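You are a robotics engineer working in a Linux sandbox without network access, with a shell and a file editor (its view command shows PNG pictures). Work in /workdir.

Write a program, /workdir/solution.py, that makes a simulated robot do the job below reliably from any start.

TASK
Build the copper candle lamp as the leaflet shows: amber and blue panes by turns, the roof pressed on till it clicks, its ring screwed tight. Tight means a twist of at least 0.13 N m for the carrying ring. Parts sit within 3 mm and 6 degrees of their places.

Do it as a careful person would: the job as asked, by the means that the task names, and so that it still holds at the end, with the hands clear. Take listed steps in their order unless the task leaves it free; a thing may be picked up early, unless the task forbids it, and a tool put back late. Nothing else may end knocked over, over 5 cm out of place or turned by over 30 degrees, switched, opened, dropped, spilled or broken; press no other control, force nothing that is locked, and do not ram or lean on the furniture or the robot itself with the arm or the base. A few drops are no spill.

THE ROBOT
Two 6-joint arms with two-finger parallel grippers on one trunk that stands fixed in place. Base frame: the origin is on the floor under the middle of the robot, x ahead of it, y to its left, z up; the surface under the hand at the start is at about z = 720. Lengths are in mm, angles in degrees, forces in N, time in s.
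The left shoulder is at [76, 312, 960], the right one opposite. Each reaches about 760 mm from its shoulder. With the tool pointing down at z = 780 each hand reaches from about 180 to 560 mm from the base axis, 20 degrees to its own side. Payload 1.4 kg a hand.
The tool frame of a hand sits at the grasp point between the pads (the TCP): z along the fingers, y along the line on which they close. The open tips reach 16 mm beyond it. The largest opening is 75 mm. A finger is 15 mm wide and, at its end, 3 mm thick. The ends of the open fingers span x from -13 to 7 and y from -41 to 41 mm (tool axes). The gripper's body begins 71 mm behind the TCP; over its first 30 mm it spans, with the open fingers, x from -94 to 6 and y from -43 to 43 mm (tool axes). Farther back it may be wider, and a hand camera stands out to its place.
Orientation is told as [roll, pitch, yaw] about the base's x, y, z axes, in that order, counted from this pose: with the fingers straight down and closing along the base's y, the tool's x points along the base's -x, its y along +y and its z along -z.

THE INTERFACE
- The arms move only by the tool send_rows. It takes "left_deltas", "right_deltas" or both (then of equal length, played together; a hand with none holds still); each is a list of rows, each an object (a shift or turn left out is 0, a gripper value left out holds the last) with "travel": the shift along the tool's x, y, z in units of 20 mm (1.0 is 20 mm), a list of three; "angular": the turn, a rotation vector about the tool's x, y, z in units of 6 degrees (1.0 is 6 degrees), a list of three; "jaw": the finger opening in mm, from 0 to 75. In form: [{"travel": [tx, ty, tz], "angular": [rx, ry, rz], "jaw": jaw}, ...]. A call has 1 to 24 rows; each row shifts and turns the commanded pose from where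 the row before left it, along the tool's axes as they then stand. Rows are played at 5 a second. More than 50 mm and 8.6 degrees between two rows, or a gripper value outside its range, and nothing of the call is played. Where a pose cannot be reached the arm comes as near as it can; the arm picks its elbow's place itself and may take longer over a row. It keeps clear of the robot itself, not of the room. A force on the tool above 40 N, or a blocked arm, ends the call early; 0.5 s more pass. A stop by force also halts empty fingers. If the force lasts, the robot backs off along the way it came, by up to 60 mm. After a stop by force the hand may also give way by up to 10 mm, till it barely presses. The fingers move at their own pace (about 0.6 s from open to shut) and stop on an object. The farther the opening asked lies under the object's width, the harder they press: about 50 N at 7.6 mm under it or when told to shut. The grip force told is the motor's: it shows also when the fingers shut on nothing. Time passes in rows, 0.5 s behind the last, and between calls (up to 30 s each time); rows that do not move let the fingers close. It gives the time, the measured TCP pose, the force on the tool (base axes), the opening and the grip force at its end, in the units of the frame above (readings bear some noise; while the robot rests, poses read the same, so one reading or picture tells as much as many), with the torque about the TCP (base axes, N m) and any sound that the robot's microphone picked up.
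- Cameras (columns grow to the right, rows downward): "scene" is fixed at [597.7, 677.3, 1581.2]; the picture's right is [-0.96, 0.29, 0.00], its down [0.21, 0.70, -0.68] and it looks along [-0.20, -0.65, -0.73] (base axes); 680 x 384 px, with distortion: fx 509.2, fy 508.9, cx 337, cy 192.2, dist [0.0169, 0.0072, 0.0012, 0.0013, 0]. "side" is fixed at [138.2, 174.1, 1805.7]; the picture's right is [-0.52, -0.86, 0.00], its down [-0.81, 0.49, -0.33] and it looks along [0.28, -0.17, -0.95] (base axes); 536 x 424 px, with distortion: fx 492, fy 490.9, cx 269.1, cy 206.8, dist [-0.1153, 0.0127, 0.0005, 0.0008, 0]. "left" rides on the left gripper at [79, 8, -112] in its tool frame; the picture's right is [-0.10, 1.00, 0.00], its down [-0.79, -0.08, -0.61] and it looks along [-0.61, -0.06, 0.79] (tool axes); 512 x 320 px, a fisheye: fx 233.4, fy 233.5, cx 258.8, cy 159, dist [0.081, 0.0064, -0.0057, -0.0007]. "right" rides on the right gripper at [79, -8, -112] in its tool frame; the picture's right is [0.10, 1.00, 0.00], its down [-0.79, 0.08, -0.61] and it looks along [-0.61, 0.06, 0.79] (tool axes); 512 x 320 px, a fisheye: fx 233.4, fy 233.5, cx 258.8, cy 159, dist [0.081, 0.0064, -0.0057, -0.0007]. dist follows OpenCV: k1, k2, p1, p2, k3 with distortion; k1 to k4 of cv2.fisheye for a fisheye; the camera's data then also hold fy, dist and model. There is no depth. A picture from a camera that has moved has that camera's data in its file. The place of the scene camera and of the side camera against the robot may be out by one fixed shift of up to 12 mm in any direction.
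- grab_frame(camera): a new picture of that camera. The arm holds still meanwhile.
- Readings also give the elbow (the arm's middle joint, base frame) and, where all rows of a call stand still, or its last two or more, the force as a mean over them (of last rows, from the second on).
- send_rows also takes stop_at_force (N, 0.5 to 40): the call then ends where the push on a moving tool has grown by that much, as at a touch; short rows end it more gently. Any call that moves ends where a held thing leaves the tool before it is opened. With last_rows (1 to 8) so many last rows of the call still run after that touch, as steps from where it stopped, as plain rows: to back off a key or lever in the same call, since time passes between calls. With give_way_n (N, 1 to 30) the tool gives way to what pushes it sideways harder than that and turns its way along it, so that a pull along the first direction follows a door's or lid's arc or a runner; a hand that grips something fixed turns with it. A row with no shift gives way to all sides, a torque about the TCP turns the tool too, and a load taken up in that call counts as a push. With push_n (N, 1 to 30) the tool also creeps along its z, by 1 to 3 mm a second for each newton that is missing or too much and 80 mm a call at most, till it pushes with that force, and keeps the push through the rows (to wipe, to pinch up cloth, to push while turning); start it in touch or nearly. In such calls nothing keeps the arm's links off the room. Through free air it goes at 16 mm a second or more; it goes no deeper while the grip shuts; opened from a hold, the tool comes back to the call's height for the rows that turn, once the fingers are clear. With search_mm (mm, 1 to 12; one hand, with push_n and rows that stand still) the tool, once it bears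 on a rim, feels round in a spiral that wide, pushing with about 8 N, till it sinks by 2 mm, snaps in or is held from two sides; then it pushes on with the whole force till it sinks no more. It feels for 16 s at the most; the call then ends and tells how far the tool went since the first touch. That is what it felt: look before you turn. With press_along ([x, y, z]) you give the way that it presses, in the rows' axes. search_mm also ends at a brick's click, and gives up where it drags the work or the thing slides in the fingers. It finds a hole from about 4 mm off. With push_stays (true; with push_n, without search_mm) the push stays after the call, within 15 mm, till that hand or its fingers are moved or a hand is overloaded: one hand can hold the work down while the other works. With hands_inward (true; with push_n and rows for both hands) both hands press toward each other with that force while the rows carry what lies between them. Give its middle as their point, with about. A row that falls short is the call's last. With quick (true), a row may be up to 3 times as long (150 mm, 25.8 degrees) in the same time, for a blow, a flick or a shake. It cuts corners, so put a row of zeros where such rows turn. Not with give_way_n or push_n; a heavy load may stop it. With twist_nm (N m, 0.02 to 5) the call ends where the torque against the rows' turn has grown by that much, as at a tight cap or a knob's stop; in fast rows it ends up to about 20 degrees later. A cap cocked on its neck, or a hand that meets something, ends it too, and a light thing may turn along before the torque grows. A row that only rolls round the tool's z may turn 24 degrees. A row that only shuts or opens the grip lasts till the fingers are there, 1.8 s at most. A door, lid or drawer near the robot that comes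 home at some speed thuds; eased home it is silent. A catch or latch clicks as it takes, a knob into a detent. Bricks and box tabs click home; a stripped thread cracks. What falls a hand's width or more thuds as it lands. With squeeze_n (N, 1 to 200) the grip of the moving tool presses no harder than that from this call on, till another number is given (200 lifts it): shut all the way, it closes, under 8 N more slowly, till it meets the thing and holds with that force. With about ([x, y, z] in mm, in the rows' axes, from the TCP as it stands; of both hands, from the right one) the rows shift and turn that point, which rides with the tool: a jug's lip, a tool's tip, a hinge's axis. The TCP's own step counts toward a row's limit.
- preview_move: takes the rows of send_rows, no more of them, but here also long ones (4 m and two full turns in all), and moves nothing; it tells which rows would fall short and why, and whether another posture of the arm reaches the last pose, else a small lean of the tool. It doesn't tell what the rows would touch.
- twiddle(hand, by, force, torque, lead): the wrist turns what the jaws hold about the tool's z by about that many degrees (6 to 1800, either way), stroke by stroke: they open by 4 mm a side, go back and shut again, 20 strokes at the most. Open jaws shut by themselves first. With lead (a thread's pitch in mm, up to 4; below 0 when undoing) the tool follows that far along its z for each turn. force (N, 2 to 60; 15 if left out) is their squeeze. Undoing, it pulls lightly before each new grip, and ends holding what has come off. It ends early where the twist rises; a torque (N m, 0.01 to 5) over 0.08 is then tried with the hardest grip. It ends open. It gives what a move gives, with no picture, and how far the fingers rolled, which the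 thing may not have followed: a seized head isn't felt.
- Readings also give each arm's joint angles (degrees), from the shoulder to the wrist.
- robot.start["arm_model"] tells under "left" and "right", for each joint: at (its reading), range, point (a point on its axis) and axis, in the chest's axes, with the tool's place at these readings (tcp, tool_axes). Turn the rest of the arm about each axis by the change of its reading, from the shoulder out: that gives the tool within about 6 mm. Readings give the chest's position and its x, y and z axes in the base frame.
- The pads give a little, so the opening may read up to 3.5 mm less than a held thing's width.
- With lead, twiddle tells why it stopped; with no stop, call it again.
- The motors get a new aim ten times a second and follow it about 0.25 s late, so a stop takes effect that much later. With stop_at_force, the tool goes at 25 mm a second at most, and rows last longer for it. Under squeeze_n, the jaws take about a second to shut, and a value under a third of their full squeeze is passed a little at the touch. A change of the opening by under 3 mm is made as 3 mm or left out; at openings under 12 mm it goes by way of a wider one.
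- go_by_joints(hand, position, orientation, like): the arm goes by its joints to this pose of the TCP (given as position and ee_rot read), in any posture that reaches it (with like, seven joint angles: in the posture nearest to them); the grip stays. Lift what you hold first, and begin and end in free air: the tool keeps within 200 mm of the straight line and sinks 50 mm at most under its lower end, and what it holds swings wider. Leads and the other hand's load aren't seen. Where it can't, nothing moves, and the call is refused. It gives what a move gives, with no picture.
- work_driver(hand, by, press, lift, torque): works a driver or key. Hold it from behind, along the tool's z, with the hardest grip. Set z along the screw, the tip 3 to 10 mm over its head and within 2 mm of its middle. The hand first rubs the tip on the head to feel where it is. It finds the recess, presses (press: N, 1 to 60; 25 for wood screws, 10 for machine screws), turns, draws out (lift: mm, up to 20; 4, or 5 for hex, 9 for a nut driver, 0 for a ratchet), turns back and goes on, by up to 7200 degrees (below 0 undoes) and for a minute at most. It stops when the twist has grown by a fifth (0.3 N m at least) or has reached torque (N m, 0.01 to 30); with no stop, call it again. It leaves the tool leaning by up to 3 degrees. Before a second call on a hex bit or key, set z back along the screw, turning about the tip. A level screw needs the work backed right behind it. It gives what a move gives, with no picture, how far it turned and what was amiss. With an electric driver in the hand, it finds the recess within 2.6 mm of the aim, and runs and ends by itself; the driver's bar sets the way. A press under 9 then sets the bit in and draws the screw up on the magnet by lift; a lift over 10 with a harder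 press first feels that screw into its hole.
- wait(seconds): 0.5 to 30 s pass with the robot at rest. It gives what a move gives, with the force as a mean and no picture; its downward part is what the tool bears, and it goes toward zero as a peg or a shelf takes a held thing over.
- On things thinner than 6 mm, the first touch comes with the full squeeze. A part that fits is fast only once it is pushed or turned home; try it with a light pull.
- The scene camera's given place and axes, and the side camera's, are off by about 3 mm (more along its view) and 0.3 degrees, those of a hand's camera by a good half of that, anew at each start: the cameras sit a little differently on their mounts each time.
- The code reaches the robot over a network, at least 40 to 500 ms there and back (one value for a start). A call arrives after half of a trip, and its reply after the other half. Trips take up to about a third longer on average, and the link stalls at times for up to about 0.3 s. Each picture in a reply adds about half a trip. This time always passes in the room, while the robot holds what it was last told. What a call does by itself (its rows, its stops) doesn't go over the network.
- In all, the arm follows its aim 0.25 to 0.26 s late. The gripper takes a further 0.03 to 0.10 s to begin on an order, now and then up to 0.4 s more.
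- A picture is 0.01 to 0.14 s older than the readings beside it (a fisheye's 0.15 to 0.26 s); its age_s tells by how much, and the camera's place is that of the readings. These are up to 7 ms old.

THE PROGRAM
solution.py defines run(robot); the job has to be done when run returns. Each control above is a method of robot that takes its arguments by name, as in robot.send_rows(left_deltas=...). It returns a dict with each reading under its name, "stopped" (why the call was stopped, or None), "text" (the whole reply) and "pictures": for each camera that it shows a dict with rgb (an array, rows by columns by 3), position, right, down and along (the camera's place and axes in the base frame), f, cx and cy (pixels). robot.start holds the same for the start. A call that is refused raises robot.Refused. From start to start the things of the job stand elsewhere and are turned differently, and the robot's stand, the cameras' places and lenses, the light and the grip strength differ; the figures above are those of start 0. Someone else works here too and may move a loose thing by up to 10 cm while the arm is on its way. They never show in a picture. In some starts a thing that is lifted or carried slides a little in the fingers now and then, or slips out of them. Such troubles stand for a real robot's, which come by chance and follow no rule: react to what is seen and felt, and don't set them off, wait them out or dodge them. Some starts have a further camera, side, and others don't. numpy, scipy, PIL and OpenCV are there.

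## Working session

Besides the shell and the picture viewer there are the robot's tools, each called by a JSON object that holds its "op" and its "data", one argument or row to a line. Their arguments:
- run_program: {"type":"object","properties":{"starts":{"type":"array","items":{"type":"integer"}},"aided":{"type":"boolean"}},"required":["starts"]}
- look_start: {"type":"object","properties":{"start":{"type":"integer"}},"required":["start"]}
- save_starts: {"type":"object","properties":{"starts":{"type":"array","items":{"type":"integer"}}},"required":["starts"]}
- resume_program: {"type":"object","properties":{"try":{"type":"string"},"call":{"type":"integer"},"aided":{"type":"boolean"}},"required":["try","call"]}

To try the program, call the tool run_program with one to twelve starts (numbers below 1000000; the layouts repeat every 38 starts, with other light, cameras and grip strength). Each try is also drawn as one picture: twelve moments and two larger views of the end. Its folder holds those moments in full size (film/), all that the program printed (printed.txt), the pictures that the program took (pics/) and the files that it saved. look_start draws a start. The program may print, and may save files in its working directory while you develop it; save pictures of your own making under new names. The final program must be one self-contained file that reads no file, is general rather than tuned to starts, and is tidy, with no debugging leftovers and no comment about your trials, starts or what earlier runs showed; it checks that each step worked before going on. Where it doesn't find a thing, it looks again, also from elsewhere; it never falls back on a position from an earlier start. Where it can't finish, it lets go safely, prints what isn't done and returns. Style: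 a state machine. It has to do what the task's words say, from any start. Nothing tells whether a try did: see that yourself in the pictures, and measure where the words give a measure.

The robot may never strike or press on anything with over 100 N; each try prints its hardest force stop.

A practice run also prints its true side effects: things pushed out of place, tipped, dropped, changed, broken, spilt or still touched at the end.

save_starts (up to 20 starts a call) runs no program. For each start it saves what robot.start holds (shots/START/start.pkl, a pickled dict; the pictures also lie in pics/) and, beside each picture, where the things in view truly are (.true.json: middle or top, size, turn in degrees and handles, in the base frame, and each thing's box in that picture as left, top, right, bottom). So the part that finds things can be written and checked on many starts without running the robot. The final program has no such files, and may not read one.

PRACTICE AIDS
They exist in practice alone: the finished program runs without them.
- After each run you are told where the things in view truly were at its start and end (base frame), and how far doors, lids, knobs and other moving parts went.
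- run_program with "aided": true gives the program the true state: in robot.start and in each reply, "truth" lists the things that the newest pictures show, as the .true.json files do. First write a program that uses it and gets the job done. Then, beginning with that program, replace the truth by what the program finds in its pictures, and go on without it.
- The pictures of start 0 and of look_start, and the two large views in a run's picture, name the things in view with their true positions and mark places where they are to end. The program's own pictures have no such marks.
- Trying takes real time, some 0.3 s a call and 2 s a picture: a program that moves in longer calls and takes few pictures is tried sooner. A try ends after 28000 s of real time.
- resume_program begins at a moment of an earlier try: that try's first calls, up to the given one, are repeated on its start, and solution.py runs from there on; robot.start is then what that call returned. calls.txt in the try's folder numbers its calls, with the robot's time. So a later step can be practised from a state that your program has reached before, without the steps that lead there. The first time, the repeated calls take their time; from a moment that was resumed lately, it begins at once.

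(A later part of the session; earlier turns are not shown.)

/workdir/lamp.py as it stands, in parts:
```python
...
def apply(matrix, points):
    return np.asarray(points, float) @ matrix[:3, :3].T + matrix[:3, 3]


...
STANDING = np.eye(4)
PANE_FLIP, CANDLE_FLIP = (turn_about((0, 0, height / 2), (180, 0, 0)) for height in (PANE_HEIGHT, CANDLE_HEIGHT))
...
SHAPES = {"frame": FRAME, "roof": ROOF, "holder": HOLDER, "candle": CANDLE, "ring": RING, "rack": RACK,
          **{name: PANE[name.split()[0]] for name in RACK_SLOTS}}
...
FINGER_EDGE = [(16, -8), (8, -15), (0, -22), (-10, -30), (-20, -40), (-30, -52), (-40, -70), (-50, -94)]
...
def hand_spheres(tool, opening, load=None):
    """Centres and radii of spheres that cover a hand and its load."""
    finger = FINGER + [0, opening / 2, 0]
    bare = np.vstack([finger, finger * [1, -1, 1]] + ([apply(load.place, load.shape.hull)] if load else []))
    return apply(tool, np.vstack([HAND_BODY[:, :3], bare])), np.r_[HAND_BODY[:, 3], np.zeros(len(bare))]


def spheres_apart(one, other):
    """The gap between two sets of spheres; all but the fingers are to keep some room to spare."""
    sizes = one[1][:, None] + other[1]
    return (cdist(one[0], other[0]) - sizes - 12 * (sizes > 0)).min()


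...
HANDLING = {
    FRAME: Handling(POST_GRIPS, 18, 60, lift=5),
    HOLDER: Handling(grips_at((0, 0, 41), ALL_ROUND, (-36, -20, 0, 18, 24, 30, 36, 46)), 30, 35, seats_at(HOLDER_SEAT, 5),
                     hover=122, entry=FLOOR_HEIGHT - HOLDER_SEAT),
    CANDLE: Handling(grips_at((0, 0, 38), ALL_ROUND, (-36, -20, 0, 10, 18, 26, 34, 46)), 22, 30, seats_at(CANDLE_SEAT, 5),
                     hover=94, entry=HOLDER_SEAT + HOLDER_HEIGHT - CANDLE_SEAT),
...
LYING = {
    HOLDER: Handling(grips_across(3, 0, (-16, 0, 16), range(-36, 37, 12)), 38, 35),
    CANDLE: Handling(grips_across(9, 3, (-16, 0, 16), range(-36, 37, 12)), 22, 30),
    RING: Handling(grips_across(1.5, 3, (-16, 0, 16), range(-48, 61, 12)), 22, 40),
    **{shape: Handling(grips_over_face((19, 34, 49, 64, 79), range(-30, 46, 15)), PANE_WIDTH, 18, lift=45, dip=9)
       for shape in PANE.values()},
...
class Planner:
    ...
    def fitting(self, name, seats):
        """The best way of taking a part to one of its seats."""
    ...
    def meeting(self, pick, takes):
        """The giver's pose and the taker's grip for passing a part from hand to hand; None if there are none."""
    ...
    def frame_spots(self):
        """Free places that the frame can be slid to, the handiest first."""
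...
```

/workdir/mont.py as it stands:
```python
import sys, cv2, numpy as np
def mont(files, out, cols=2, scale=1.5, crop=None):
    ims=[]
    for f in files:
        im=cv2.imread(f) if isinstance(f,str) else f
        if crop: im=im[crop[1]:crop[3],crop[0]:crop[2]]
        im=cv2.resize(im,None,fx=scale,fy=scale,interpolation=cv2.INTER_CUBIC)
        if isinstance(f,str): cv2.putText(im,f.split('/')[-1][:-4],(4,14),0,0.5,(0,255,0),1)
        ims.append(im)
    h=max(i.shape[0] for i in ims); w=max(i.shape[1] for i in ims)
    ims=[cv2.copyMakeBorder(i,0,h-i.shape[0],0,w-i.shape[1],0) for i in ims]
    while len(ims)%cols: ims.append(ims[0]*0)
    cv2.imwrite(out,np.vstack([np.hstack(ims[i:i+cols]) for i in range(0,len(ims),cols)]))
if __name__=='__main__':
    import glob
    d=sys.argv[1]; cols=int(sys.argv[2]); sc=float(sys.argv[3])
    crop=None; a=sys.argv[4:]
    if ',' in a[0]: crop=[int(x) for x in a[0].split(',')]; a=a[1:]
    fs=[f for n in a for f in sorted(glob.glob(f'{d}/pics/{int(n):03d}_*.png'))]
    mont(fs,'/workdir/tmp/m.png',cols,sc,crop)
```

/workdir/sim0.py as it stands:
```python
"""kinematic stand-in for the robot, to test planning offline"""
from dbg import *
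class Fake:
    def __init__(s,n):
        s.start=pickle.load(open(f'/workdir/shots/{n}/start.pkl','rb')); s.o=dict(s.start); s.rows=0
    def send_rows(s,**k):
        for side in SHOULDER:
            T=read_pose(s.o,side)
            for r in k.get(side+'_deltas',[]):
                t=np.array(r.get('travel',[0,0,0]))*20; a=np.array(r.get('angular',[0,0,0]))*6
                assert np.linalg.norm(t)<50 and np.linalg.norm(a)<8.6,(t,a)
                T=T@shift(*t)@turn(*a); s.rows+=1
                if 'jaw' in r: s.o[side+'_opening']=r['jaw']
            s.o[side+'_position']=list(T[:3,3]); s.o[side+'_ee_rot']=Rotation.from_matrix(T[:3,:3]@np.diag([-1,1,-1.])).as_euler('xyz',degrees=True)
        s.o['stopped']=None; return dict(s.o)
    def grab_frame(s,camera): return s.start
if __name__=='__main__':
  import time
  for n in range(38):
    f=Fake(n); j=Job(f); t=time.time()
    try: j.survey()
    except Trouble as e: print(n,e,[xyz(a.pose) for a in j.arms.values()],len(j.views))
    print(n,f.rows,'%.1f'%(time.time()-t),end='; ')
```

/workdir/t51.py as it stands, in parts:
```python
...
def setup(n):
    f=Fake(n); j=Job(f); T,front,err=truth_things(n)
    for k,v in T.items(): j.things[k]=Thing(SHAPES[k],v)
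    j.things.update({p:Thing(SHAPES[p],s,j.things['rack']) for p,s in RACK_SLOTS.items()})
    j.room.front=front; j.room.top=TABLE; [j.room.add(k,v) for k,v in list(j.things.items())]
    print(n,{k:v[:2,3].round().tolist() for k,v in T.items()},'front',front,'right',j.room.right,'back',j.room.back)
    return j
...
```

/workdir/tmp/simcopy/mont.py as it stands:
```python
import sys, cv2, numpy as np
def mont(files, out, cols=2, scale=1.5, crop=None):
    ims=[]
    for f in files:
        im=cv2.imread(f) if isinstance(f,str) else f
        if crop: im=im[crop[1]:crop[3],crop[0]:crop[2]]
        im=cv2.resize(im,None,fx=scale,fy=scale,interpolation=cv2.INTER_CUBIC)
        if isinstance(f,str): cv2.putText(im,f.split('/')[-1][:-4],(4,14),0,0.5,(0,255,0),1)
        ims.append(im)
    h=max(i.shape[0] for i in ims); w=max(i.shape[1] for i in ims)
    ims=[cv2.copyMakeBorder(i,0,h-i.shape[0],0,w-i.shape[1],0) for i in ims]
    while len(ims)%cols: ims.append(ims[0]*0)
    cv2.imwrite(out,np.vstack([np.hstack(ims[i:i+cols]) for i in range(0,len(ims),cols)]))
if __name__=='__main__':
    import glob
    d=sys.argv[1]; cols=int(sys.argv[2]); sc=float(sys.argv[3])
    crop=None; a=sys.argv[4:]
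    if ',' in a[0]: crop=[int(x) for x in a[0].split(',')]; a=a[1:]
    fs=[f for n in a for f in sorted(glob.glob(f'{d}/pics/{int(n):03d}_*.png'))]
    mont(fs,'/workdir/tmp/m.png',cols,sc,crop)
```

```bash
cd /workdir && cut -c1-230 runs/074_start191/log.txt | head -120
```

```text
[270] STATE recover ['blue pane 2'] none t=0
[272]   jaws left 25 -> 25.3 N 0.1
[274]   jaws right 51 -> 50.6 N 0.1
[281] cand blue pane 2 3 [(0.66, 0.85, 553, 258, 89), (0.28, 0.38, 599, 260, 0), (0.26, 0.27, 496, 254, 0)]
[281] STATE choose ['blue pane 2'] none t=401
[281] STATE pick ['blue pane 2'] blue pane 2 left 0.36 meet=True spot=None t=401
[282]   jaws left 66 -> 66.0 N 0.0
[284]   see blue pane 2 0.91/0.85 [552.6 257.2 743.4 yaw -153.6 tilt 90.6] 
[286]   see blue pane 2 0.89/0.95 [552.5 257.3 745.0 yaw 141.2 tilt 91.0] 
[288]   see blue pane 2 0.84/0.99 [552.5 257.4 742.9 yaw 115.7 tilt 90.8] 
[290]   see blue pane 2 0.88/0.97 [552.5 254.6 743.3 yaw 114.3 tilt 90.8] 
[292]   see blue pane 2 0.88/0.97 [552.4 257.3 742.6 yaw 144.3 tilt 90.7] 
[294]   jaws left 0 -> 52.1 N 15.9
[296]   see held blue pane 2 0.91/0.89 ('grip', array([27.9, -0.4, -9.2]), 'tilt 91.6') 
[296] STATE hand_over ['blue pane 2'] blue pane 2 left 0.36 meet=True spot=None t=421
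[297]   jaws right 66 -> 65.8 N 0.1
[301]   see held blue pane 2 0.93/0.83 ('grip', array([31.9,  1.4, -5.2]), 'tilt 79.0') 
[303]   see held blue pane 2 0.93/0.77 ('grip', array([33.1,  2.1, -5.8]), 'tilt 79.0') 
[305]   see held blue pane 2 0.93/0.69 ('grip', array([33.1,  2.4, -5.6]), 'tilt 79.0') 
[307]   jaws right 0 -> 59.4 N 15.6
[307] Setback: the right hand did not get hold of the blue pane 2
[307] STATE recover ['blue pane 2'] blue pane 2 left 0.36 meet=True spot=None t=447
[310]   jaws right 71 -> 71.5 N 0.1
[313]   see held blue pane 2 0.81/0.88 ('grip', array([28.1, -0. , -8.8]), 'tilt 79.7') 
[313] STATE hand_over ['blue pane 2'] blue pane 2 left 0.36 meet=True spot=None t=457
[314]   jaws right 66 -> 66.4 N 0.0
[317]   see held blue pane 2 0.94/0.83 ('grip', array([32.8,  1.1, -6. ]), 'tilt 78.3') 
[319]   see held blue pane 2 0.92/0.70 ('grip', array([33. ,  2.3, -5.8]), 'tilt 78.4') 
[321]   see held blue pane 2 0.91/0.68 ('grip', array([33.1,  2.5, -6. ]), 'tilt 78.3') 
[323]   jaws right 0 -> 60.7 N 13.8
[323] Setback: the right hand did not get hold of the blue pane 2
[323] STATE recover ['blue pane 2'] blue pane 2 left 0.36 meet=True spot=None t=476
[326]   jaws right 73 -> 72.8 N 0.0
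[329]   see held blue pane 2 0.80/0.88 ('grip', array([28.2,  0.4, -8.4]), 'tilt 78.1') 
[329] STATE hand_over ['blue pane 2'] blue pane 2 left 0.36 meet=True spot=None t=486
[330]   jaws right 66 -> 65.8 N 0.1
[333]   see held blue pane 2 0.94/0.84 ('grip', array([32.5,  1.8, -5.7]), 'tilt 78.7') 
[335]   see held blue pane 2 0.93/0.68 ('grip', array([34. ,  2.6, -5.5]), 'tilt 78.6') 
[337]   see held blue pane 2 0.91/0.64 ('grip', array([33. ,  3. , -5.7]), 'tilt 78.3') 
[339]   jaws right 0 -> 60.7 N 15.2
[339] Setback: the right hand did not get hold of the blue pane 2
[339] STATE recover ['blue pane 2'] blue pane 2 left 0.36 meet=True spot=None t=506
[342]   jaws right 73 -> 72.8 N 0.0
[345]   see held blue pane 2 0.82/0.87 ('grip', array([30.2,  0.3, -6.4]), 'tilt 74.3') 
[345] STATE hand_over ['blue pane 2'] blue pane 2 left 0.36 meet=True spot=None t=516
[346]   jaws right 66 -> 65.8 N 0.1
[349]   see held blue pane 2 0.92/0.69 ('grip', array([34. ,  2. , -3.5]), 'tilt 73.6') 
[351]   see held blue pane 2 0.91/0.65 ('grip', array([34.5,  2.9, -3.3]), 'tilt 73.5') 
[353]   see held blue pane 2 0.91/0.65 ('grip', array([34.4,  3.4, -3.5]), 'tilt 73.5') 
[355]   jaws right 0 -> 60.3 N 14.3
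[355] Setback: the right hand did not get hold of the blue pane 2
[355] STATE recover ['blue pane 2'] blue pane 2 left 0.36 meet=True spot=None t=535
[358]   jaws right 72 -> 72.2 N 0.0
[361]   see held blue pane 2 0.84/0.87 ('grip', array([30. ,  0.2, -6.2]), 'tilt 73.5') 
[361] STATE hand_over ['blue pane 2'] blue pane 2 left 0.36 meet=True spot=None t=546
[362]   jaws right 66 -> 66.2 N 0.2
[365]   see held blue pane 2 0.93/0.68 ('grip', array([33.8,  1.7, -3.2]), 'tilt 73.1') 
[367]   see held blue pane 2 0.91/0.63 ('grip', array([34.4,  2.6, -3.1]), 'tilt 73.2') 
[369]   see held blue pane 2 0.94/0.64 ('grip', array([34.4,  3.1, -3.1]), 'tilt 73.0') 
[371]   jaws right 0 -> 60.9 N 15.1
[371] Setback: the right hand did not get hold of the blue pane 2
[371] STATE recover ['blue pane 2'] blue pane 2 left 0.36 meet=True spot=None t=565
[374]   jaws right 73 -> 72.8 N 0.0
[377]   see held blue pane 2 0.83/0.86 ('grip', array([30.6,  0.7, -5.5]), 'tilt 73.0') 
[377] STATE hand_over ['blue pane 2'] blue pane 2 left 0.36 meet=True spot=None t=575
[378]   jaws right 66 -> 65.8 N 0.0
[381]   see held blue pane 2 0.93/0.65 ('grip', array([34.5,  2.1, -2.2]), 'tilt 72.4') 
[383]   see held blue pane 2 0.93/0.62 ('grip', array([34.9,  2.7, -2.1]), 'tilt 72.5') 
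[385]   see held blue pane 2 0.92/0.66 ('grip', array([34.9,  3.2, -2.2]), 'tilt 72.5') 
[387]   jaws right 0 -> 59.2 N 16.0
[387] Setback: the right hand did not get hold of the blue pane 2
[387] STATE withdraw ['blue pane 2'] blue pane 2 left 0.36 meet=True spot=None t=594
[391]   jaws left 62 -> 62.0 N 0.1
[394]   jaws right 12 -> 12.1 N 0.0
[396] STATE report ['blue pane 2'] blue pane 2 left 0.36 meet=True spot=None t=616
[396] Not done: the blue pane 2 is not put in; the roof is not put in; the ring is not put in; the ring is not screwed tight
```

```bash
cd /workdir && ls runs/074_start191/pics | head -60 | tr '\n' ' '; cat tmp/sheet.py; cat tiles.py; cat dbg.py
```

```text
314_left.json 314_left.png 316_left.json 316_left.png 320_left.json 320_left.png 323_left.json 323_left.png 325_left.json 325_left.png 327_left.json 327_left.png 329_left.json 329_left.png 331_left.json 331_left.png 336_left.json 336_left.png 341_right.json 341_right.png 343_right.json 343_right.png 345_right.json 345_right.png 354_left.json 354_left.png 358_right.json 358_right.png 360_right.json 360_right.png 362_right.json 362_right.png 371_left.json 371_left.png 375_right.json 375_right.png 377_right.json 377_right.png 379_right.json 379_right.png 388_left.json 388_left.png 392_right.json 392_right.png 394_right.json 394_right.png 396_right.json 396_right.png 405_left.json 405_left.png 409_right.json 409_right.png 411_right.json 411_right.png 413_right.json 413_right.png 422_left.json 422_left.png 426_right.json 426_right.png import sys,glob
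from PIL import Image, ImageDraw
run=sys.argv[1]; ids=[int(a) for a in sys.argv[3:]]
im=Image.new('RGB',(512*3,320*((len(ids)+2)//3)))
for i,k in enumerate(ids):
    f=glob.glob(f'runs/{run}/pics/{k:03d}_*.png')[0]
    t=Image.open(f).convert('RGB'); ImageDraw.Draw(t).text((4,4),f.split('/')[-1],fill='yellow'); im.paste(t,(512*(i%3),320*(i//3)))
im.save(sys.argv[2])
"""tiles.py RUN cols n1 n2 ... (call numbers; a-b ranges) [name filter] -> tmp/m.png"""
import sys,pickle,cv2,numpy as np,glob
run=sorted(glob.glob('/workdir/runs/'+sys.argv[1]+'*'))[0]; cols=int(sys.argv[2]); want=set(); flt=''
for a in sys.argv[3:]:
    if not a[0].isdigit(): flt=a
    elif '-' in a: x,y=a.split('-'); want|=set(range(int(x),int(y)+1))
    else: want.add(int(a))
T=[cv2.imdecode(b,1) for n,t,b in pickle.load(open(run+'/tiles.pkl','rb')) if n in want and flt in t]
H=max(t.shape[0] for t in T); W=max(t.shape[1] for t in T); M=np.zeros((H*((len(T)+cols-1)//cols),W*min(cols,len(T)),3),np.uint8)
for i,t in enumerate(T): M[i//cols*H:][:t.shape[0],i%cols*W:][:,:t.shape[1]]=t
cv2.imwrite('/workdir/tmp/m.png',M); print(M.shape)
"""development helpers"""
import pickle, glob, json, numpy as np, cv2, lamp as L
from lamp import *
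from mont import mont
np.set_printoptions(precision=2,suppress=True,linewidth=170)
def raw(view): return np.clip(view.image*150,0,255).astype(np.uint8)[...,::-1].copy()
def draw(s,scale=3,pad=15,text=''):
    u=s.pixels; im=raw(s.view); H,W=im.shape[:2]
    x0,y0=np.clip(u.min(0)-pad,0,[W-20,H-20]).astype(int); x1,y1=np.clip(u.max(0)+pad,[x0+20,y0+20],[W,H]).astype(int)
    if scale>20: scale=scale/max(x1-x0,y1-y0)
    im=cv2.resize(im[y0:y1,x0:x1],None,fx=scale,fy=scale,interpolation=cv2.INTER_CUBIC)
    for p,w in zip(u,s.on_edge):
        q=((p-[x0,y0]+.5)*scale-.5).round().astype(int); cv2.circle(im,tuple(map(int,q)),1 if scale>2.5 else 0,(0,255,0) if w>.3 else (255,0,255),-1)
    cv2.putText(im,'%s %.2f/%.2f'%(text,s.match,s.shown),(2,12),0,.42,(0,255,255),1)
    return im
def xyz(T): return '[%.1f %.1f %.1f yaw %.1f tilt %.1f]'%(*T[:3,3],bearing(T[:3,0]),tilt(T))
```

```bash
cd /workdir && python tmp/sheet.py 074_start191 tmp/m.png 331 336 341 343 345 354
```

```text
(no output)
```

View /workdir/tmp/m.png

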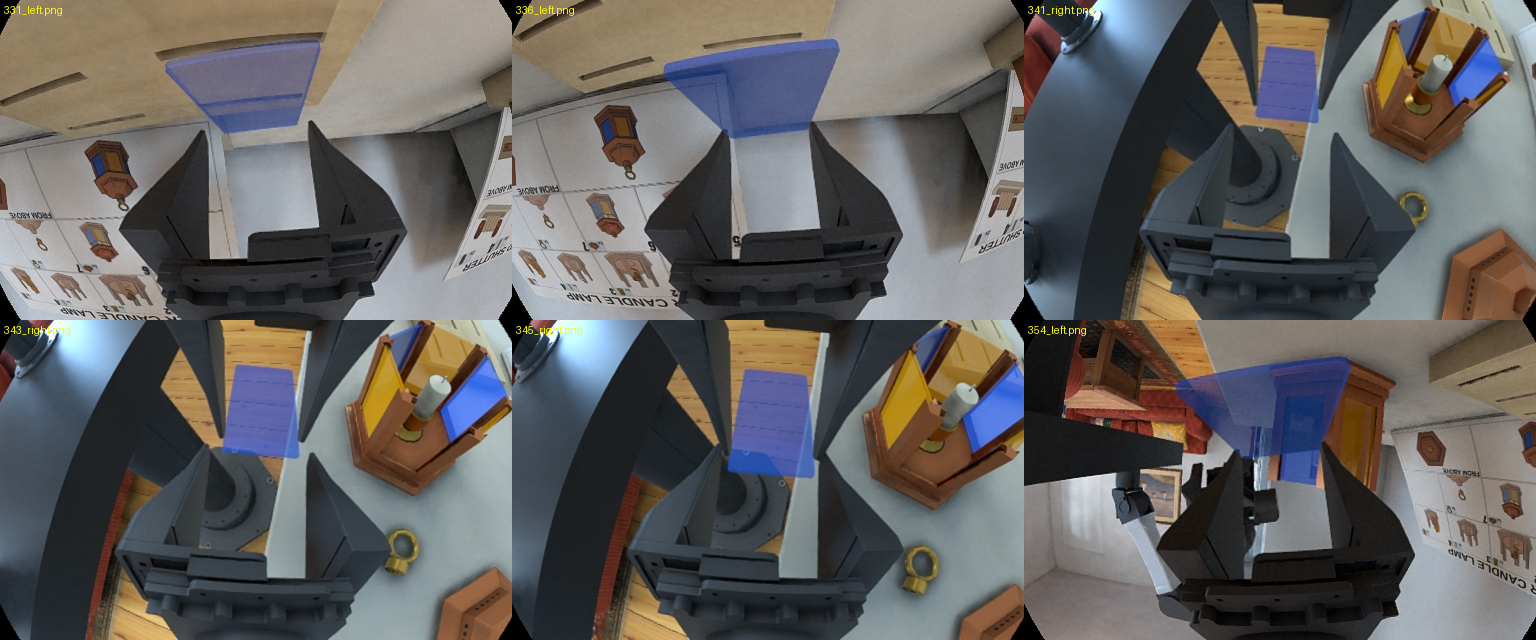

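```bash
cd /workdir && cat > tmp/t_clear.py <<'E'
import sys; sys.path.insert(0,'/workdir')
from dbg import *
DENSE=np.array([(x,y,z) for z in np.arange(16,-50,-2.) for y in np.linspace(0,3+0.28*(16-z),3) for x in np.arange(6,np.interp(-z,[-e[0] for e in FINGER_EDGE],[e[1] for e in FINGER_EDGE])-.1,-2.)])
def dense(tool,o):
    f=DENSE+[0,o/2,0]; return apply(tool,np.vstack([f,f*[1,-1,1]]))
from scipy.spatial import cKDTree
for name in ('ring','holder','candle','blue pane 1'):
    sh=SHAPES[name]; ly,st=LYING[sh],HANDLING[sh]
    ends=(STANDING,PANE_FLIP) if 'pane' in name else (STANDING,)
    rows=[]
    for i,g in enumerate(ly.grips):
        h=hand_spheres(g,ly.gape); tr=cKDTree(np.vstack([dense(g,ly.width),dense(g,ly.width+14)]))
        for t in st.grips[::1 if len(st.grips)<30 else 5]:
            for e in ends:
                a=spheres_apart(h,hand_spheres(e@t,st.gape))
                if a>4:
                    d=tr.query(np.vstack([dense(e@t,o) for o in (st.gape,(st.gape+st.width)/2,st.width)]))[0].min()
                    rows.append((a,d,i))
    r=np.array(rows); print(name,len(r),'grips with a take',len(set(r[:,2])),'of',len(ly.grips))
    for lo,hi in ((4,6),(6,8),(8,10),(10,13),(13,16),(16,25),(25,99)):
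        m=(r[:,0]>=lo)&(r[:,0]<hi)
        if m.any(): print('  apart %d-%d: n=%d true min %.1f med %.1f'%(lo,hi,m.sum(),r[m,1].min(),np.median(r[m,1])))
E
python tmp/t_clear.py
```

```text
ring 284 grips with a take 38 of 60
  apart 4-6: n=2 true min 7.1 med 7.1
  apart 6-8: n=6 true min 2.2 med 3.4
  apart 8-10: n=8 true min 1.5 med 1.7
  apart 10-13: n=14 true min 3.1 med 5.2
  apart 13-16: n=38 true min 4.8 med 8.1
  apart 16-25: n=216 true min 8.8 med 12.2
holder 917 grips with a take 37 of 42
  apart 4-6: n=38 true min 0.2 med 1.1
  apart 6-8: n=48 true min 0.2 med 2.4
  apart 8-10: n=45 true min 0.6 med 7.9
  apart 10-13: n=85 true min 3.2 med 9.7
  apart 13-16: n=144 true min 4.9 med 13.9
  apart 16-25: n=395 true min 7.2 med 16.9
  apart 25-99: n=162 true min 16.2 med 21.9
candle 825 grips with a take 33 of 42
  apart 4-6: n=102 true min 0.1 med 4.2
  apart 6-8: n=172 true min 0.2 med 6.2
  apart 8-10: n=171 true min 1.0 med 7.8
  apart 10-13: n=157 true min 2.3 med 7.6
  apart 13-16: n=97 true min 4.9 med 8.9
  apart 16-25: n=126 true min 8.2 med 11.4
blue pane 1 1212 grips with a take 120 of 120
  apart 4-6: n=44 true min 2.3 med 7.7
  apart 6-8: n=36 true min 6.8 med 9.7
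  apart 8-10: n=72 true min 8.0 med 9.4
  apart 10-13: n=140 true min 9.6 med 11.0
  apart 13-16: n=80 true min 13.0 med 14.9
  apart 16-25: n=180 true min 16.1 med 23.8
  apart 25-99: n=660 true min 25.0 med 40.3
```

```bash
cd /workdir && cat t51.py | head -60; cat sim1.py
```

```text
from sim1 import *
patch()
def setup(n):
    f=Fake(n); j=Job(f); T,front,err=truth_things(n)
    for k,v in T.items(): j.things[k]=Thing(SHAPES[k],v)
    j.things.update({p:Thing(SHAPES[p],s,j.things['rack']) for p,s in RACK_SLOTS.items()})
    j.room.front=front; j.room.top=TABLE; [j.room.add(k,v) for k,v in list(j.things.items())]
    print(n,{k:v[:2,3].round().tolist() for k,v in T.items()},'front',front,'right',j.room.right,'back',j.room.back)
    return j
if __name__=='__main__':
  for n,name in ((12,'candle'),(17,'holder')):
    j=setup(n); th=j.things[name]; h=handling_of(th)
    print('picks',[(p.arm.side,round(p.rating,2),round(bearing(-(th.pose@p.grip)[:3,0])),round(180-tilt(th.pose@p.grip))) for p in j.planner.picks(name)])
    for arm in j.arms.values():
        fs=arm.gauge(h.gape,ignore=(name,),alone=True); rows=[]
        for yaw in range(0,360,15):
            for lean in range(-40,80,10):
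                tool=th.pose@grips_at((0,0,42),[yaw],[lean])[0]; tools=[tool,tool@STANDOFF,shift(z=30)@tool]
                m=arm.margin(*tools); r=min(fs(arm.joints_for(t)) for t in tools)
                rows.append((min(m,r),round(m),round(r),round(bearing(tool[:3,1])),lean))
        print(arm.side,[r[1:] for r in sorted(rows,reverse=True)[:8]])
"""whole job on a kinematic stand-in with perfect sight: tests plans and routes offline"""
import sys,time,builtins
from dbg import *
from sim0 import Fake
from lay import layout
class Refused(Exception): pass
Fake.Refused=Refused
Fake.wait=lambda s,seconds: dict(s.o)
def truth_things(n):
    D=layout(n); T={}
    def std(name):
        t=D[name][0]; return shift(*t['centre'][:2],TABLE)@turn(z=t['yaw'])
    T['frame']=std('copper frame'); T['roof']=std('copper roof'); T['holder']=std('candle holder'); T['candle']=std('short candle')
    t=D['carrying ring'][0]
    if t['tilt']>45:
        r=turn(z=t['yaw'])@RING.rests[0][0]; T['ring']=shift(*(np.array(t['centre'])-apply(r,RING.centre))[:2],TABLE)@r
    else: T['ring']=std('carrying ring')
    P={c:np.array([t['centre'][:2] for t in D[c+' pane']]) for c in ('amber','blue')}
    mid=np.vstack(list(P.values())).mean(0); best=None
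    for yaw in (90,-90):
        R=shift(*mid,TABLE)@turn(z=D['blue pane'][0]['yaw']+yaw)
        e=sum(np.linalg.norm(P[k.split()[0]]-(R@s)[:2,3],axis=1).min() for k,s in RACK_SLOTS.items())
        if best is None or e<best[0]: best=(e,R)
    T['rack']=best[1]
    front=np.min([t['centre'][:2] for t in D['button peg']],0)[0]-129 if 'button peg' in D else 300
    return T,front,best[0]
def patch():
    Arm.look=lambda a: None
    Scout.sight_across=staticmethod(lambda *a: None); Scout.sight_cup=lambda *a: None; Scout.look_over=lambda *a: None
    Scout.sight=lambda s,v,name,turned=0,again=False: None
    Scout.sight_held=lambda *a,**k: type('S',(),{'match':1})
    Scout.shows_seated=staticmethod(lambda *a,**k: True)
    def ros(s,v,guess,turned=0):
        p=inverse(s.things['frame'].pose)@guess; return shift(z=min(p[2,3],197))@turn(z=bearing(p[:3,0]))
    Scout.ring_on_stud=ros
    def close_on(a,h): a.jaws(h.width); return True
    Arm.close_on=close_on
    def press(a,force,rows=2,**k):
        h=HANDLING[a.held.shape]; z=(inverse(a.job.things['frame'].pose)@a.held.pose)[2,3]
        a.glide(shift(z=h.seats[0][2,3]+1-z)@a.aim)
    Arm.press=press
    pr=Worker.press_roof
    def press_roof(w,arm,grip): w.sounds.add(CLICK); L.print('press%s%.0f'%(arm.side[0].upper(),180-tilt(grip))); pr(w,arm,grip)
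    Worker.press_roof=press_roof
    tr=Worker.turn_ring
    def turn_ring(w,arm,h,angle):
        tr(w,arm,h,angle); w.total=getattr(w,'total',0)+angle; return w.total>1000,w.total>1100
    Worker.turn_ring=turn_ring
def play(n,move=None,seed=0):
    f=Fake(n); j=Job(f); T,front,err=truth_things(n); out=[]
    rng=np.random.default_rng(seed)
    def survey(s=None):
        for a in j.arms.values(): a.park()
        for k,v in T.items(): j.things[k]=Thing(SHAPES[k],v)
        j.things.update({p:Thing(SHAPES[p],s,j.things['rack']) for p,s in RACK_SLOTS.items()})
        j.room.front=front; j.room.top=TABLE; [j.room.add(k,v) for k,v in list(j.things.items())]
        if move: move(j,rng)
    j.scout.survey=survey
    L.print=lambda *a: out.append('!'+' '.join(map(str,a)))
    for nm in ('slide_frame','move_part','pick','screw'):
        def wrapper(nm=nm,g=getattr(j,nm)):
            p=j.plan
            if nm=='screw': j.n=getattr(j,'n',0)+1
            else: out.append('%s%s%s%.2f%s'%({'pick':'','slide_frame':'SLIDE:','move_part':'MOVE:'}[nm],p.name[0]+p.name[-1],p.arm.side[0].upper(),p.rating,'*' if p.meeting else ''))
            return g()
        setattr(j,nm,wrapper)
    t=time.time(); j.run()
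    builtins.print(n,'err%.0f'%err if err>12 else '',' '.join(out),'strokes',getattr(j,'n',0),'rows',f.rows,'%.0fs'%(time.time()-t),flush=True)
    return j
if __name__=='__main__':
    patch()
    for n in (map(int,sys.argv[1:]) if sys.argv[1:] else range(38)): play(n)
```

```bash
cd /workdir && echo "071_start187/snap_built129.pkl 1" > resume.txt && cat > tmp/t_ringclear.py <<'E'
import sys; sys.path.insert(0,'/workdir')
import io,contextlib
from t51 import *
for n in range(38):
    with contextlib.redirect_stdout(io.StringIO()): j=setup(n)
    for k in list(j.things):
        if k not in ('frame','rack','ring'): del j.things[k]
    j.things['frame'].shape=ROOFED_FRAME
    f=j.things['frame']; best=None
    p=j.planner.fitting('ring',HANDLING[RING].seats)
    if p.meeting is None:
        sp=j.planner.frame_spots()
        if sp: f.pose=sp[0]; p=j.planner.fitting('ring',HANDLING[RING].seats)
    if p.meeting: print(n,p.arm.side[0],'%.2f'%p.rating,'%.1f'%spheres_apart(hand_spheres(p.grip,LYING[RING].gape),hand_spheres(p.meeting[1],HANDLING[RING].gape)),end=' | ',flush=True)
    else: print(n,'-',end=' | ')
E
python tmp/t_ringclear.py
```

```text
0 - | 1 r 0.45 21.0 | 2 r 0.46 21.0 | 3 r 0.62 14.3 | 4 - | 5 r 0.42 23.2 | 6 - | 7 r 0.53 18.5 | 8 r 0.15 18.5 | 9 r 0.09 23.3 | 10 r 0.63 14.3 | 11 r 0.54 23.4 | 12 - | 13 r 0.67 23.2 | 14 r 0.65 23.2 | 15 r 0.54 20.0 | 16 r 0.15 20.2 | 17 r 0.58 14.3 | 18 r 0.51 6.7 | 19 r 0.67 23.2 | 20 - | 21 l 0.35 23.8 | 22 r 0.65 14.3 | 23 r 0.65 23.2 | 24 r 0.65 23.2 | 25 r 0.62 23.2 | 26 r 0.52 18.5 | 27 r 0.56 19.3 | 28 r 0.44 21.0 | 29 r 0.60 14.3 | 30 r 0.67 14.3 | 31 - | 32 - | 33 r 0.60 23.2 | 34 r 0.15 14.3 | 35 r 0.61 14.3 | 36 r 0.66 14.3 | 37 r 0.60 14.3 | 
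```

{"op": "resume_program", "data": {
  "try": "071_start187",
  "call": 129,
  "aided": true
}}

```text
start 187: the program ran to its end; ended at 292 s after 58 calls; force stops 0; side effects: none; picture: runs/075_start187/film.png
truly, at the start (base frame, mm): copper frame middle [457.0, -40.0, 780.0], turned -164.0 degrees; candle holder middle [302.0, -92.0, 743.0], turned -65.0 degrees; short candle middle [323.0, 156.0, 750.0], turned -102.0 degrees; amber pane middle [416.0, 198.0, 777.0], turned -79.0 degrees; blue pane middle [432.0, 114.0, 777.0], turned -79.0 degrees; amber pane middle [481.0, 123.0, 777.0], turned -79.0 degrees; blue pane middle [465.0, 208.0, 777.0], turned -79.0 degrees; amber pane middle [514.0, 217.0, 777.0], turned -79.0 degrees; blue pane middle [530.0, 132.0, 777.0], turned -79.0 degrees; copper roof middle [491.0, -369.0, 765.0], turned -80.0 degrees; carrying ring middle [353.0, -282.0, 728.0], turned 166.0 degrees; button peg middle [390.0, 440.0, 748.0], turned 180.0 degrees; button peg middle [440.0, 440.0, 748.0], turned 180.0 degrees; cedar rail middle [495.0, 440.0, 801.0], turned -90.0 degrees; drilled stile middle [340.0, 700.0, 738.0], turned -90.0 degrees; rail rack middle [475.0, 440.0, 733.0], turned -90.0 degrees
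truly, at the end (base frame, mm): copper frame middle [326.0, 7.0, 780.0], turned -137.0 degrees; candle holder middle [325.0, 7.0, 756.0], turned 6.0 degrees; short candle middle [325.0, 7.0, 791.0], turned -98.0 degrees; amber pane middle [311.0, -44.0, 789.0], turned 163.0 degrees; blue pane middle [432.0, 114.0, 777.0], turned -79.0 degrees; amber pane middle [482.0, 117.0, 783.0], turned -79.0 degrees; blue pane middle [465.0, 208.0, 777.0], turned -79.0 degrees; amber pane middle [514.0, 217.0, 777.0], turned -79.0 degrees; blue pane middle [530.0, 132.0, 777.0], turned -79.0 degrees; copper roof middle [491.0, -369.0, 765.0], turned -80.0 degrees; carrying ring middle [353.0, -282.0, 728.0], turned 166.0 degrees; button peg middle [390.0, 440.0, 748.0], turned 180.0 degrees; cedar rail middle [495.0, 440.0, 801.0], turned -90.0 degrees; button peg middle [440.0, 440.0, 748.0], turned 180.0 degrees; rail rack middle [475.0, 440.0, 733.0], turned -90.0 degrees; cedar rail middle [555.0, 440.0, 801.0], turned -90.0 degrees
```

```bash
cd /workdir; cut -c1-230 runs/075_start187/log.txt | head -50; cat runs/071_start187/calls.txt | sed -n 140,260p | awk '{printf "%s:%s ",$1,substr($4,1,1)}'
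```

```text
[129] STATE recover ['amber pane 1'] none t=0
[131]   jaws left 30 -> 29.9 N 0.1
[133]   jaws right 43 -> 42.9 N 0.1
[140] cand amber pane 2 3 [(0.62, 0.82, 485, 117, 9), (0.57, 0.5, 488, 117, 2), (0.5, 0.59, 487, 118, 0)]
[142] cand amber pane 2 4 [(0.64, 0.78, 485, 117, 9), (0.61, 0.73, 483, 112, 3), (0.53, 0.59, 487, 118, 0)]
[145] cand amber pane 2 5 [(0.6, 0.87, 487, 101, 169), (0.57, 0.59, 488, 115, 2), (0.55, 0.72, 487, 116, 1)]
[147] cand amber pane 2 6 [(0.71, 0.92, 488, 103, 171), (0.57, 0.59, 488, 115, 2), (0.53, 0.72, 487, 116, 1)]
[147] STATE choose ['amber pane 1'] none t=231
[147] STATE pick ['amber pane 1'] amber pane 3 left 0.40 meet=False spot=None t=231
[148]   jaws left 66 -> 65.9 N 0.0
[150]   see amber pane 3 0.60/0.81 [420.4 195.0 728.3 yaw -170.9 tilt 0.4] 
[152]   see amber pane 3 0.65/0.84 [420.7 194.8 727.0 yaw -170.2 tilt 0.5] 
[154]   see amber pane 3 0.63/0.81 [420.9 194.2 726.6 yaw -170.5 tilt 0.7] 
[156]   see amber pane 3 0.64/0.84 [420.6 194.5 726.7 yaw -170.5 tilt 1.0] 
[157]   jaws left 0 -> 52.6 N 15.4
[159]   see held amber pane 3 0.92/0.84 ('grip', array([13.7,  0.5, 42.9]), 'tilt 0.8') 
[159] STATE put_in ['amber pane 1'] amber pane 3 left 0.40 meet=False spot=None t=249
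[162]   see held amber pane 3 0.28/0.78 ('grip', array([13.7,  0.4, 42.9]), 'tilt 0.4') 
[162]   see frame 0.89/0.38 [331.0 4.2 720.4 yaw -137.8 tilt 0.2] [326.0, 7.0, 780.0] y-137.0 t0
[162]   rel [47.0 14.6 135.7 yaw -149.3 tilt 0.3] F [-3.6, 1.2, -1.6] lag [-1.3  2.2  2.2] true [-25. -44.] z131.0 t2 ft0
[164]   see held amber pane 3 0.47/0.80 ('grip', array([13.7,  0.4, 42.9]), 'tilt 0.2') 
[164]   see frame 0.89/0.41 [330.3 3.5 721.0 yaw -138.3 tilt 0.1] [326.0, 7.0, 780.0] y-137.0 t0
[164]   rel [44.4 24.2 123.5 yaw -149.2 tilt 0.1] F [-1.8, 1.7, -0.5] lag [-1.2  2.5  1.3] true [-17. -49.] z120.0 t2 ft0
[166]   see held amber pane 3 0.46/0.80 ('grip', array([13.7,  0.4, 42.9]), 'tilt 0.1') 
[166]   see frame 0.93/0.38 [330.0 3.4 721.1 yaw -138.0 tilt 0.1] [326.0, 7.0, 780.0] y-137.0 t0
[166]   rel [44.0 27.9 124.4 yaw -149.9 tilt 0.0] F [-2.6, 3.2, -1.3] lag [1.2 1.9 1.4] true [-14. -52.] z120.0 t2 ft0
[168]   see held amber pane 3 0.56/0.84 ('grip', array([14.6, -0. , 46.5]), 'tilt 1.7') 
[168]   see frame 0.93/0.38 [329.9 3.3 720.9 yaw -138.0 tilt 0.2] [326.0, 7.0, 780.0] y-137.0 t0
[168]   rel [48.0 29.1 121.1 yaw -150.4 tilt 1.5] F [-0.6, 0.8, -1.3] lag [1.6 1.  1.5] true [-15. -53.] z121.0 t2 ft0
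[170]   see held amber pane 3 0.56/0.83 ('grip', array([14.6,  0. , 46.5]), 'tilt 0.8') 
[170]   see frame 0.93/0.41 [329.9 3.3 720.9 yaw -138.1 tilt 0.3] [326.0, 7.0, 780.0] y-137.0 t0
[170]   rel [48.5 27.1 123.3 yaw -150.6 tilt 0.6] F [-1.1, 2.4, -1.0] lag [0.7 0.6 1.3] true [-17. -53.] z123.0 t1 ft0
[172]   see held amber pane 3 0.56/0.84 ('grip', array([14.5,  0. , 46.5]), 'tilt 0.7') 
[172]   see frame 0.91/0.41 [329.8 2.9 720.9 yaw -138.1 tilt 0.3] [326.0, 7.0, 780.0] y-137.0 t0
[172]   rel [47.8 27.3 124.6 yaw -149.8 tilt 0.4] F [-1.5, 2.0, -1.2] lag [0.3 0.1 1.7] true [-16. -53.] z124.0 t1 ft0
[174]   see held amber pane 3 0.55/0.84 ('grip', array([14.6,  0. , 46.5]), 'tilt 0.6') 
[174]   see frame 0.91/0.41 [330.2 3.3 720.9 yaw -138.1 tilt 0.3] [326.0, 7.0, 780.0] y-137.0 t0
[174]   rel [47.9 26.9 125.6 yaw -149.9 tilt 0.3] F [-2.0, 2.3, -1.4] lag [ 0.  -0.2  2.5] true [-16. -52.] z125.0 t1 ft0
[176]   see held amber pane 3 0.55/0.86 ('grip', array([14.5, -0. , 46.5]), 'tilt 0.4') 
[176]   see frame 0.91/0.42 [330.0 3.1 721.2 yaw -138.2 tilt 0.1] [326.0, 7.0, 780.0] y-137.0 t0
[176]   rel [45.6 25.9 112.1 yaw -150.0 tilt 0.3] F [-2.3, 1.0, -0.8] lag [0.4 1.  1.1] true [-16. -51.] z112.0 t0 ft0
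[178]   see held amber pane 3 0.51/0.86 ('grip', array([14.6,  0. , 46.5]), 'tilt 0.3') 
[178]   see frame 0.91/0.43 [330.4 3.4 720.5 yaw -138.3 tilt 0.1] [326.0, 7.0, 780.0] y-137.0 t0
[178]   rel [45.9 25.3 106.8 yaw -149.8 tilt 0.3] F [0.2, -0.8, 0.7] lag [0.1 1.4 2.5] true [-16. -50.] z106.0 t1 ft0
[181]   jaws left 62 -> 62.4 N 0.0
[183] STATE withdraw ['amber pane 1'] amber pane 3 left 0.40 meet=False spot=None t=284
[184]   jaws left 74 -> 74.4 N 0.1
[187]   jaws right 55 -> 54.9 N 0.1
[187] STATE report ['amber pane 1'] amber pane 3 left 0.40 meet=False spot=None t=292
[187] Not done: the amber pane 1 is not put in; the amber pane 2 is not put in; the blue pane 1 is not put in; the blue pane 2 is not put in; the blue pane 3 is not put in; the roof is not put in; the ring is not put in; the ring 
140:g 141:s 142:g 143:s 144:s 145:g 146:s 147:g 148:s 149:g 150:s 151:g 152:s 153:g 154:s 155:s 156:g 157:s 158:g 159:w 160:s 161:s 162:s 163:g 164:s 165:s 166:g 167:s 168:g 169:s 170:g 171:s 172:g 173:s 174:s 175:g 176:s 177:g 178:s 179:g 180:s 181:g 182:s 183:g 184:s 185:g 186:s 187:g 188:s 189:g 190:s 191:g 192:s 193:s 194:s 195:s 196:g 197:s 198:s 199:g 200:w 201:s 202:s 203:s 204:s 205:g 206:s 207:g 208:s 209:s 210:g 211:s 212:g 213:s 214:s 215:g 216:s 217:g 218:s 219:g 220:s 221:g 222:s 223:g 224:s 225:g 226:s 227:g 228:s 229:g 230:s 231:s 232:g 233:s 234:g 235:s 236:g 237:s 238:g 239:s 240:g 241:s 242:s 243:g 244:s 245:g 246:s 247:g 248:s 249:g 250:w 251:s 252:s 253:s 254:s 255:g 256:s 257:s 258:g 259:s 260:g 
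```

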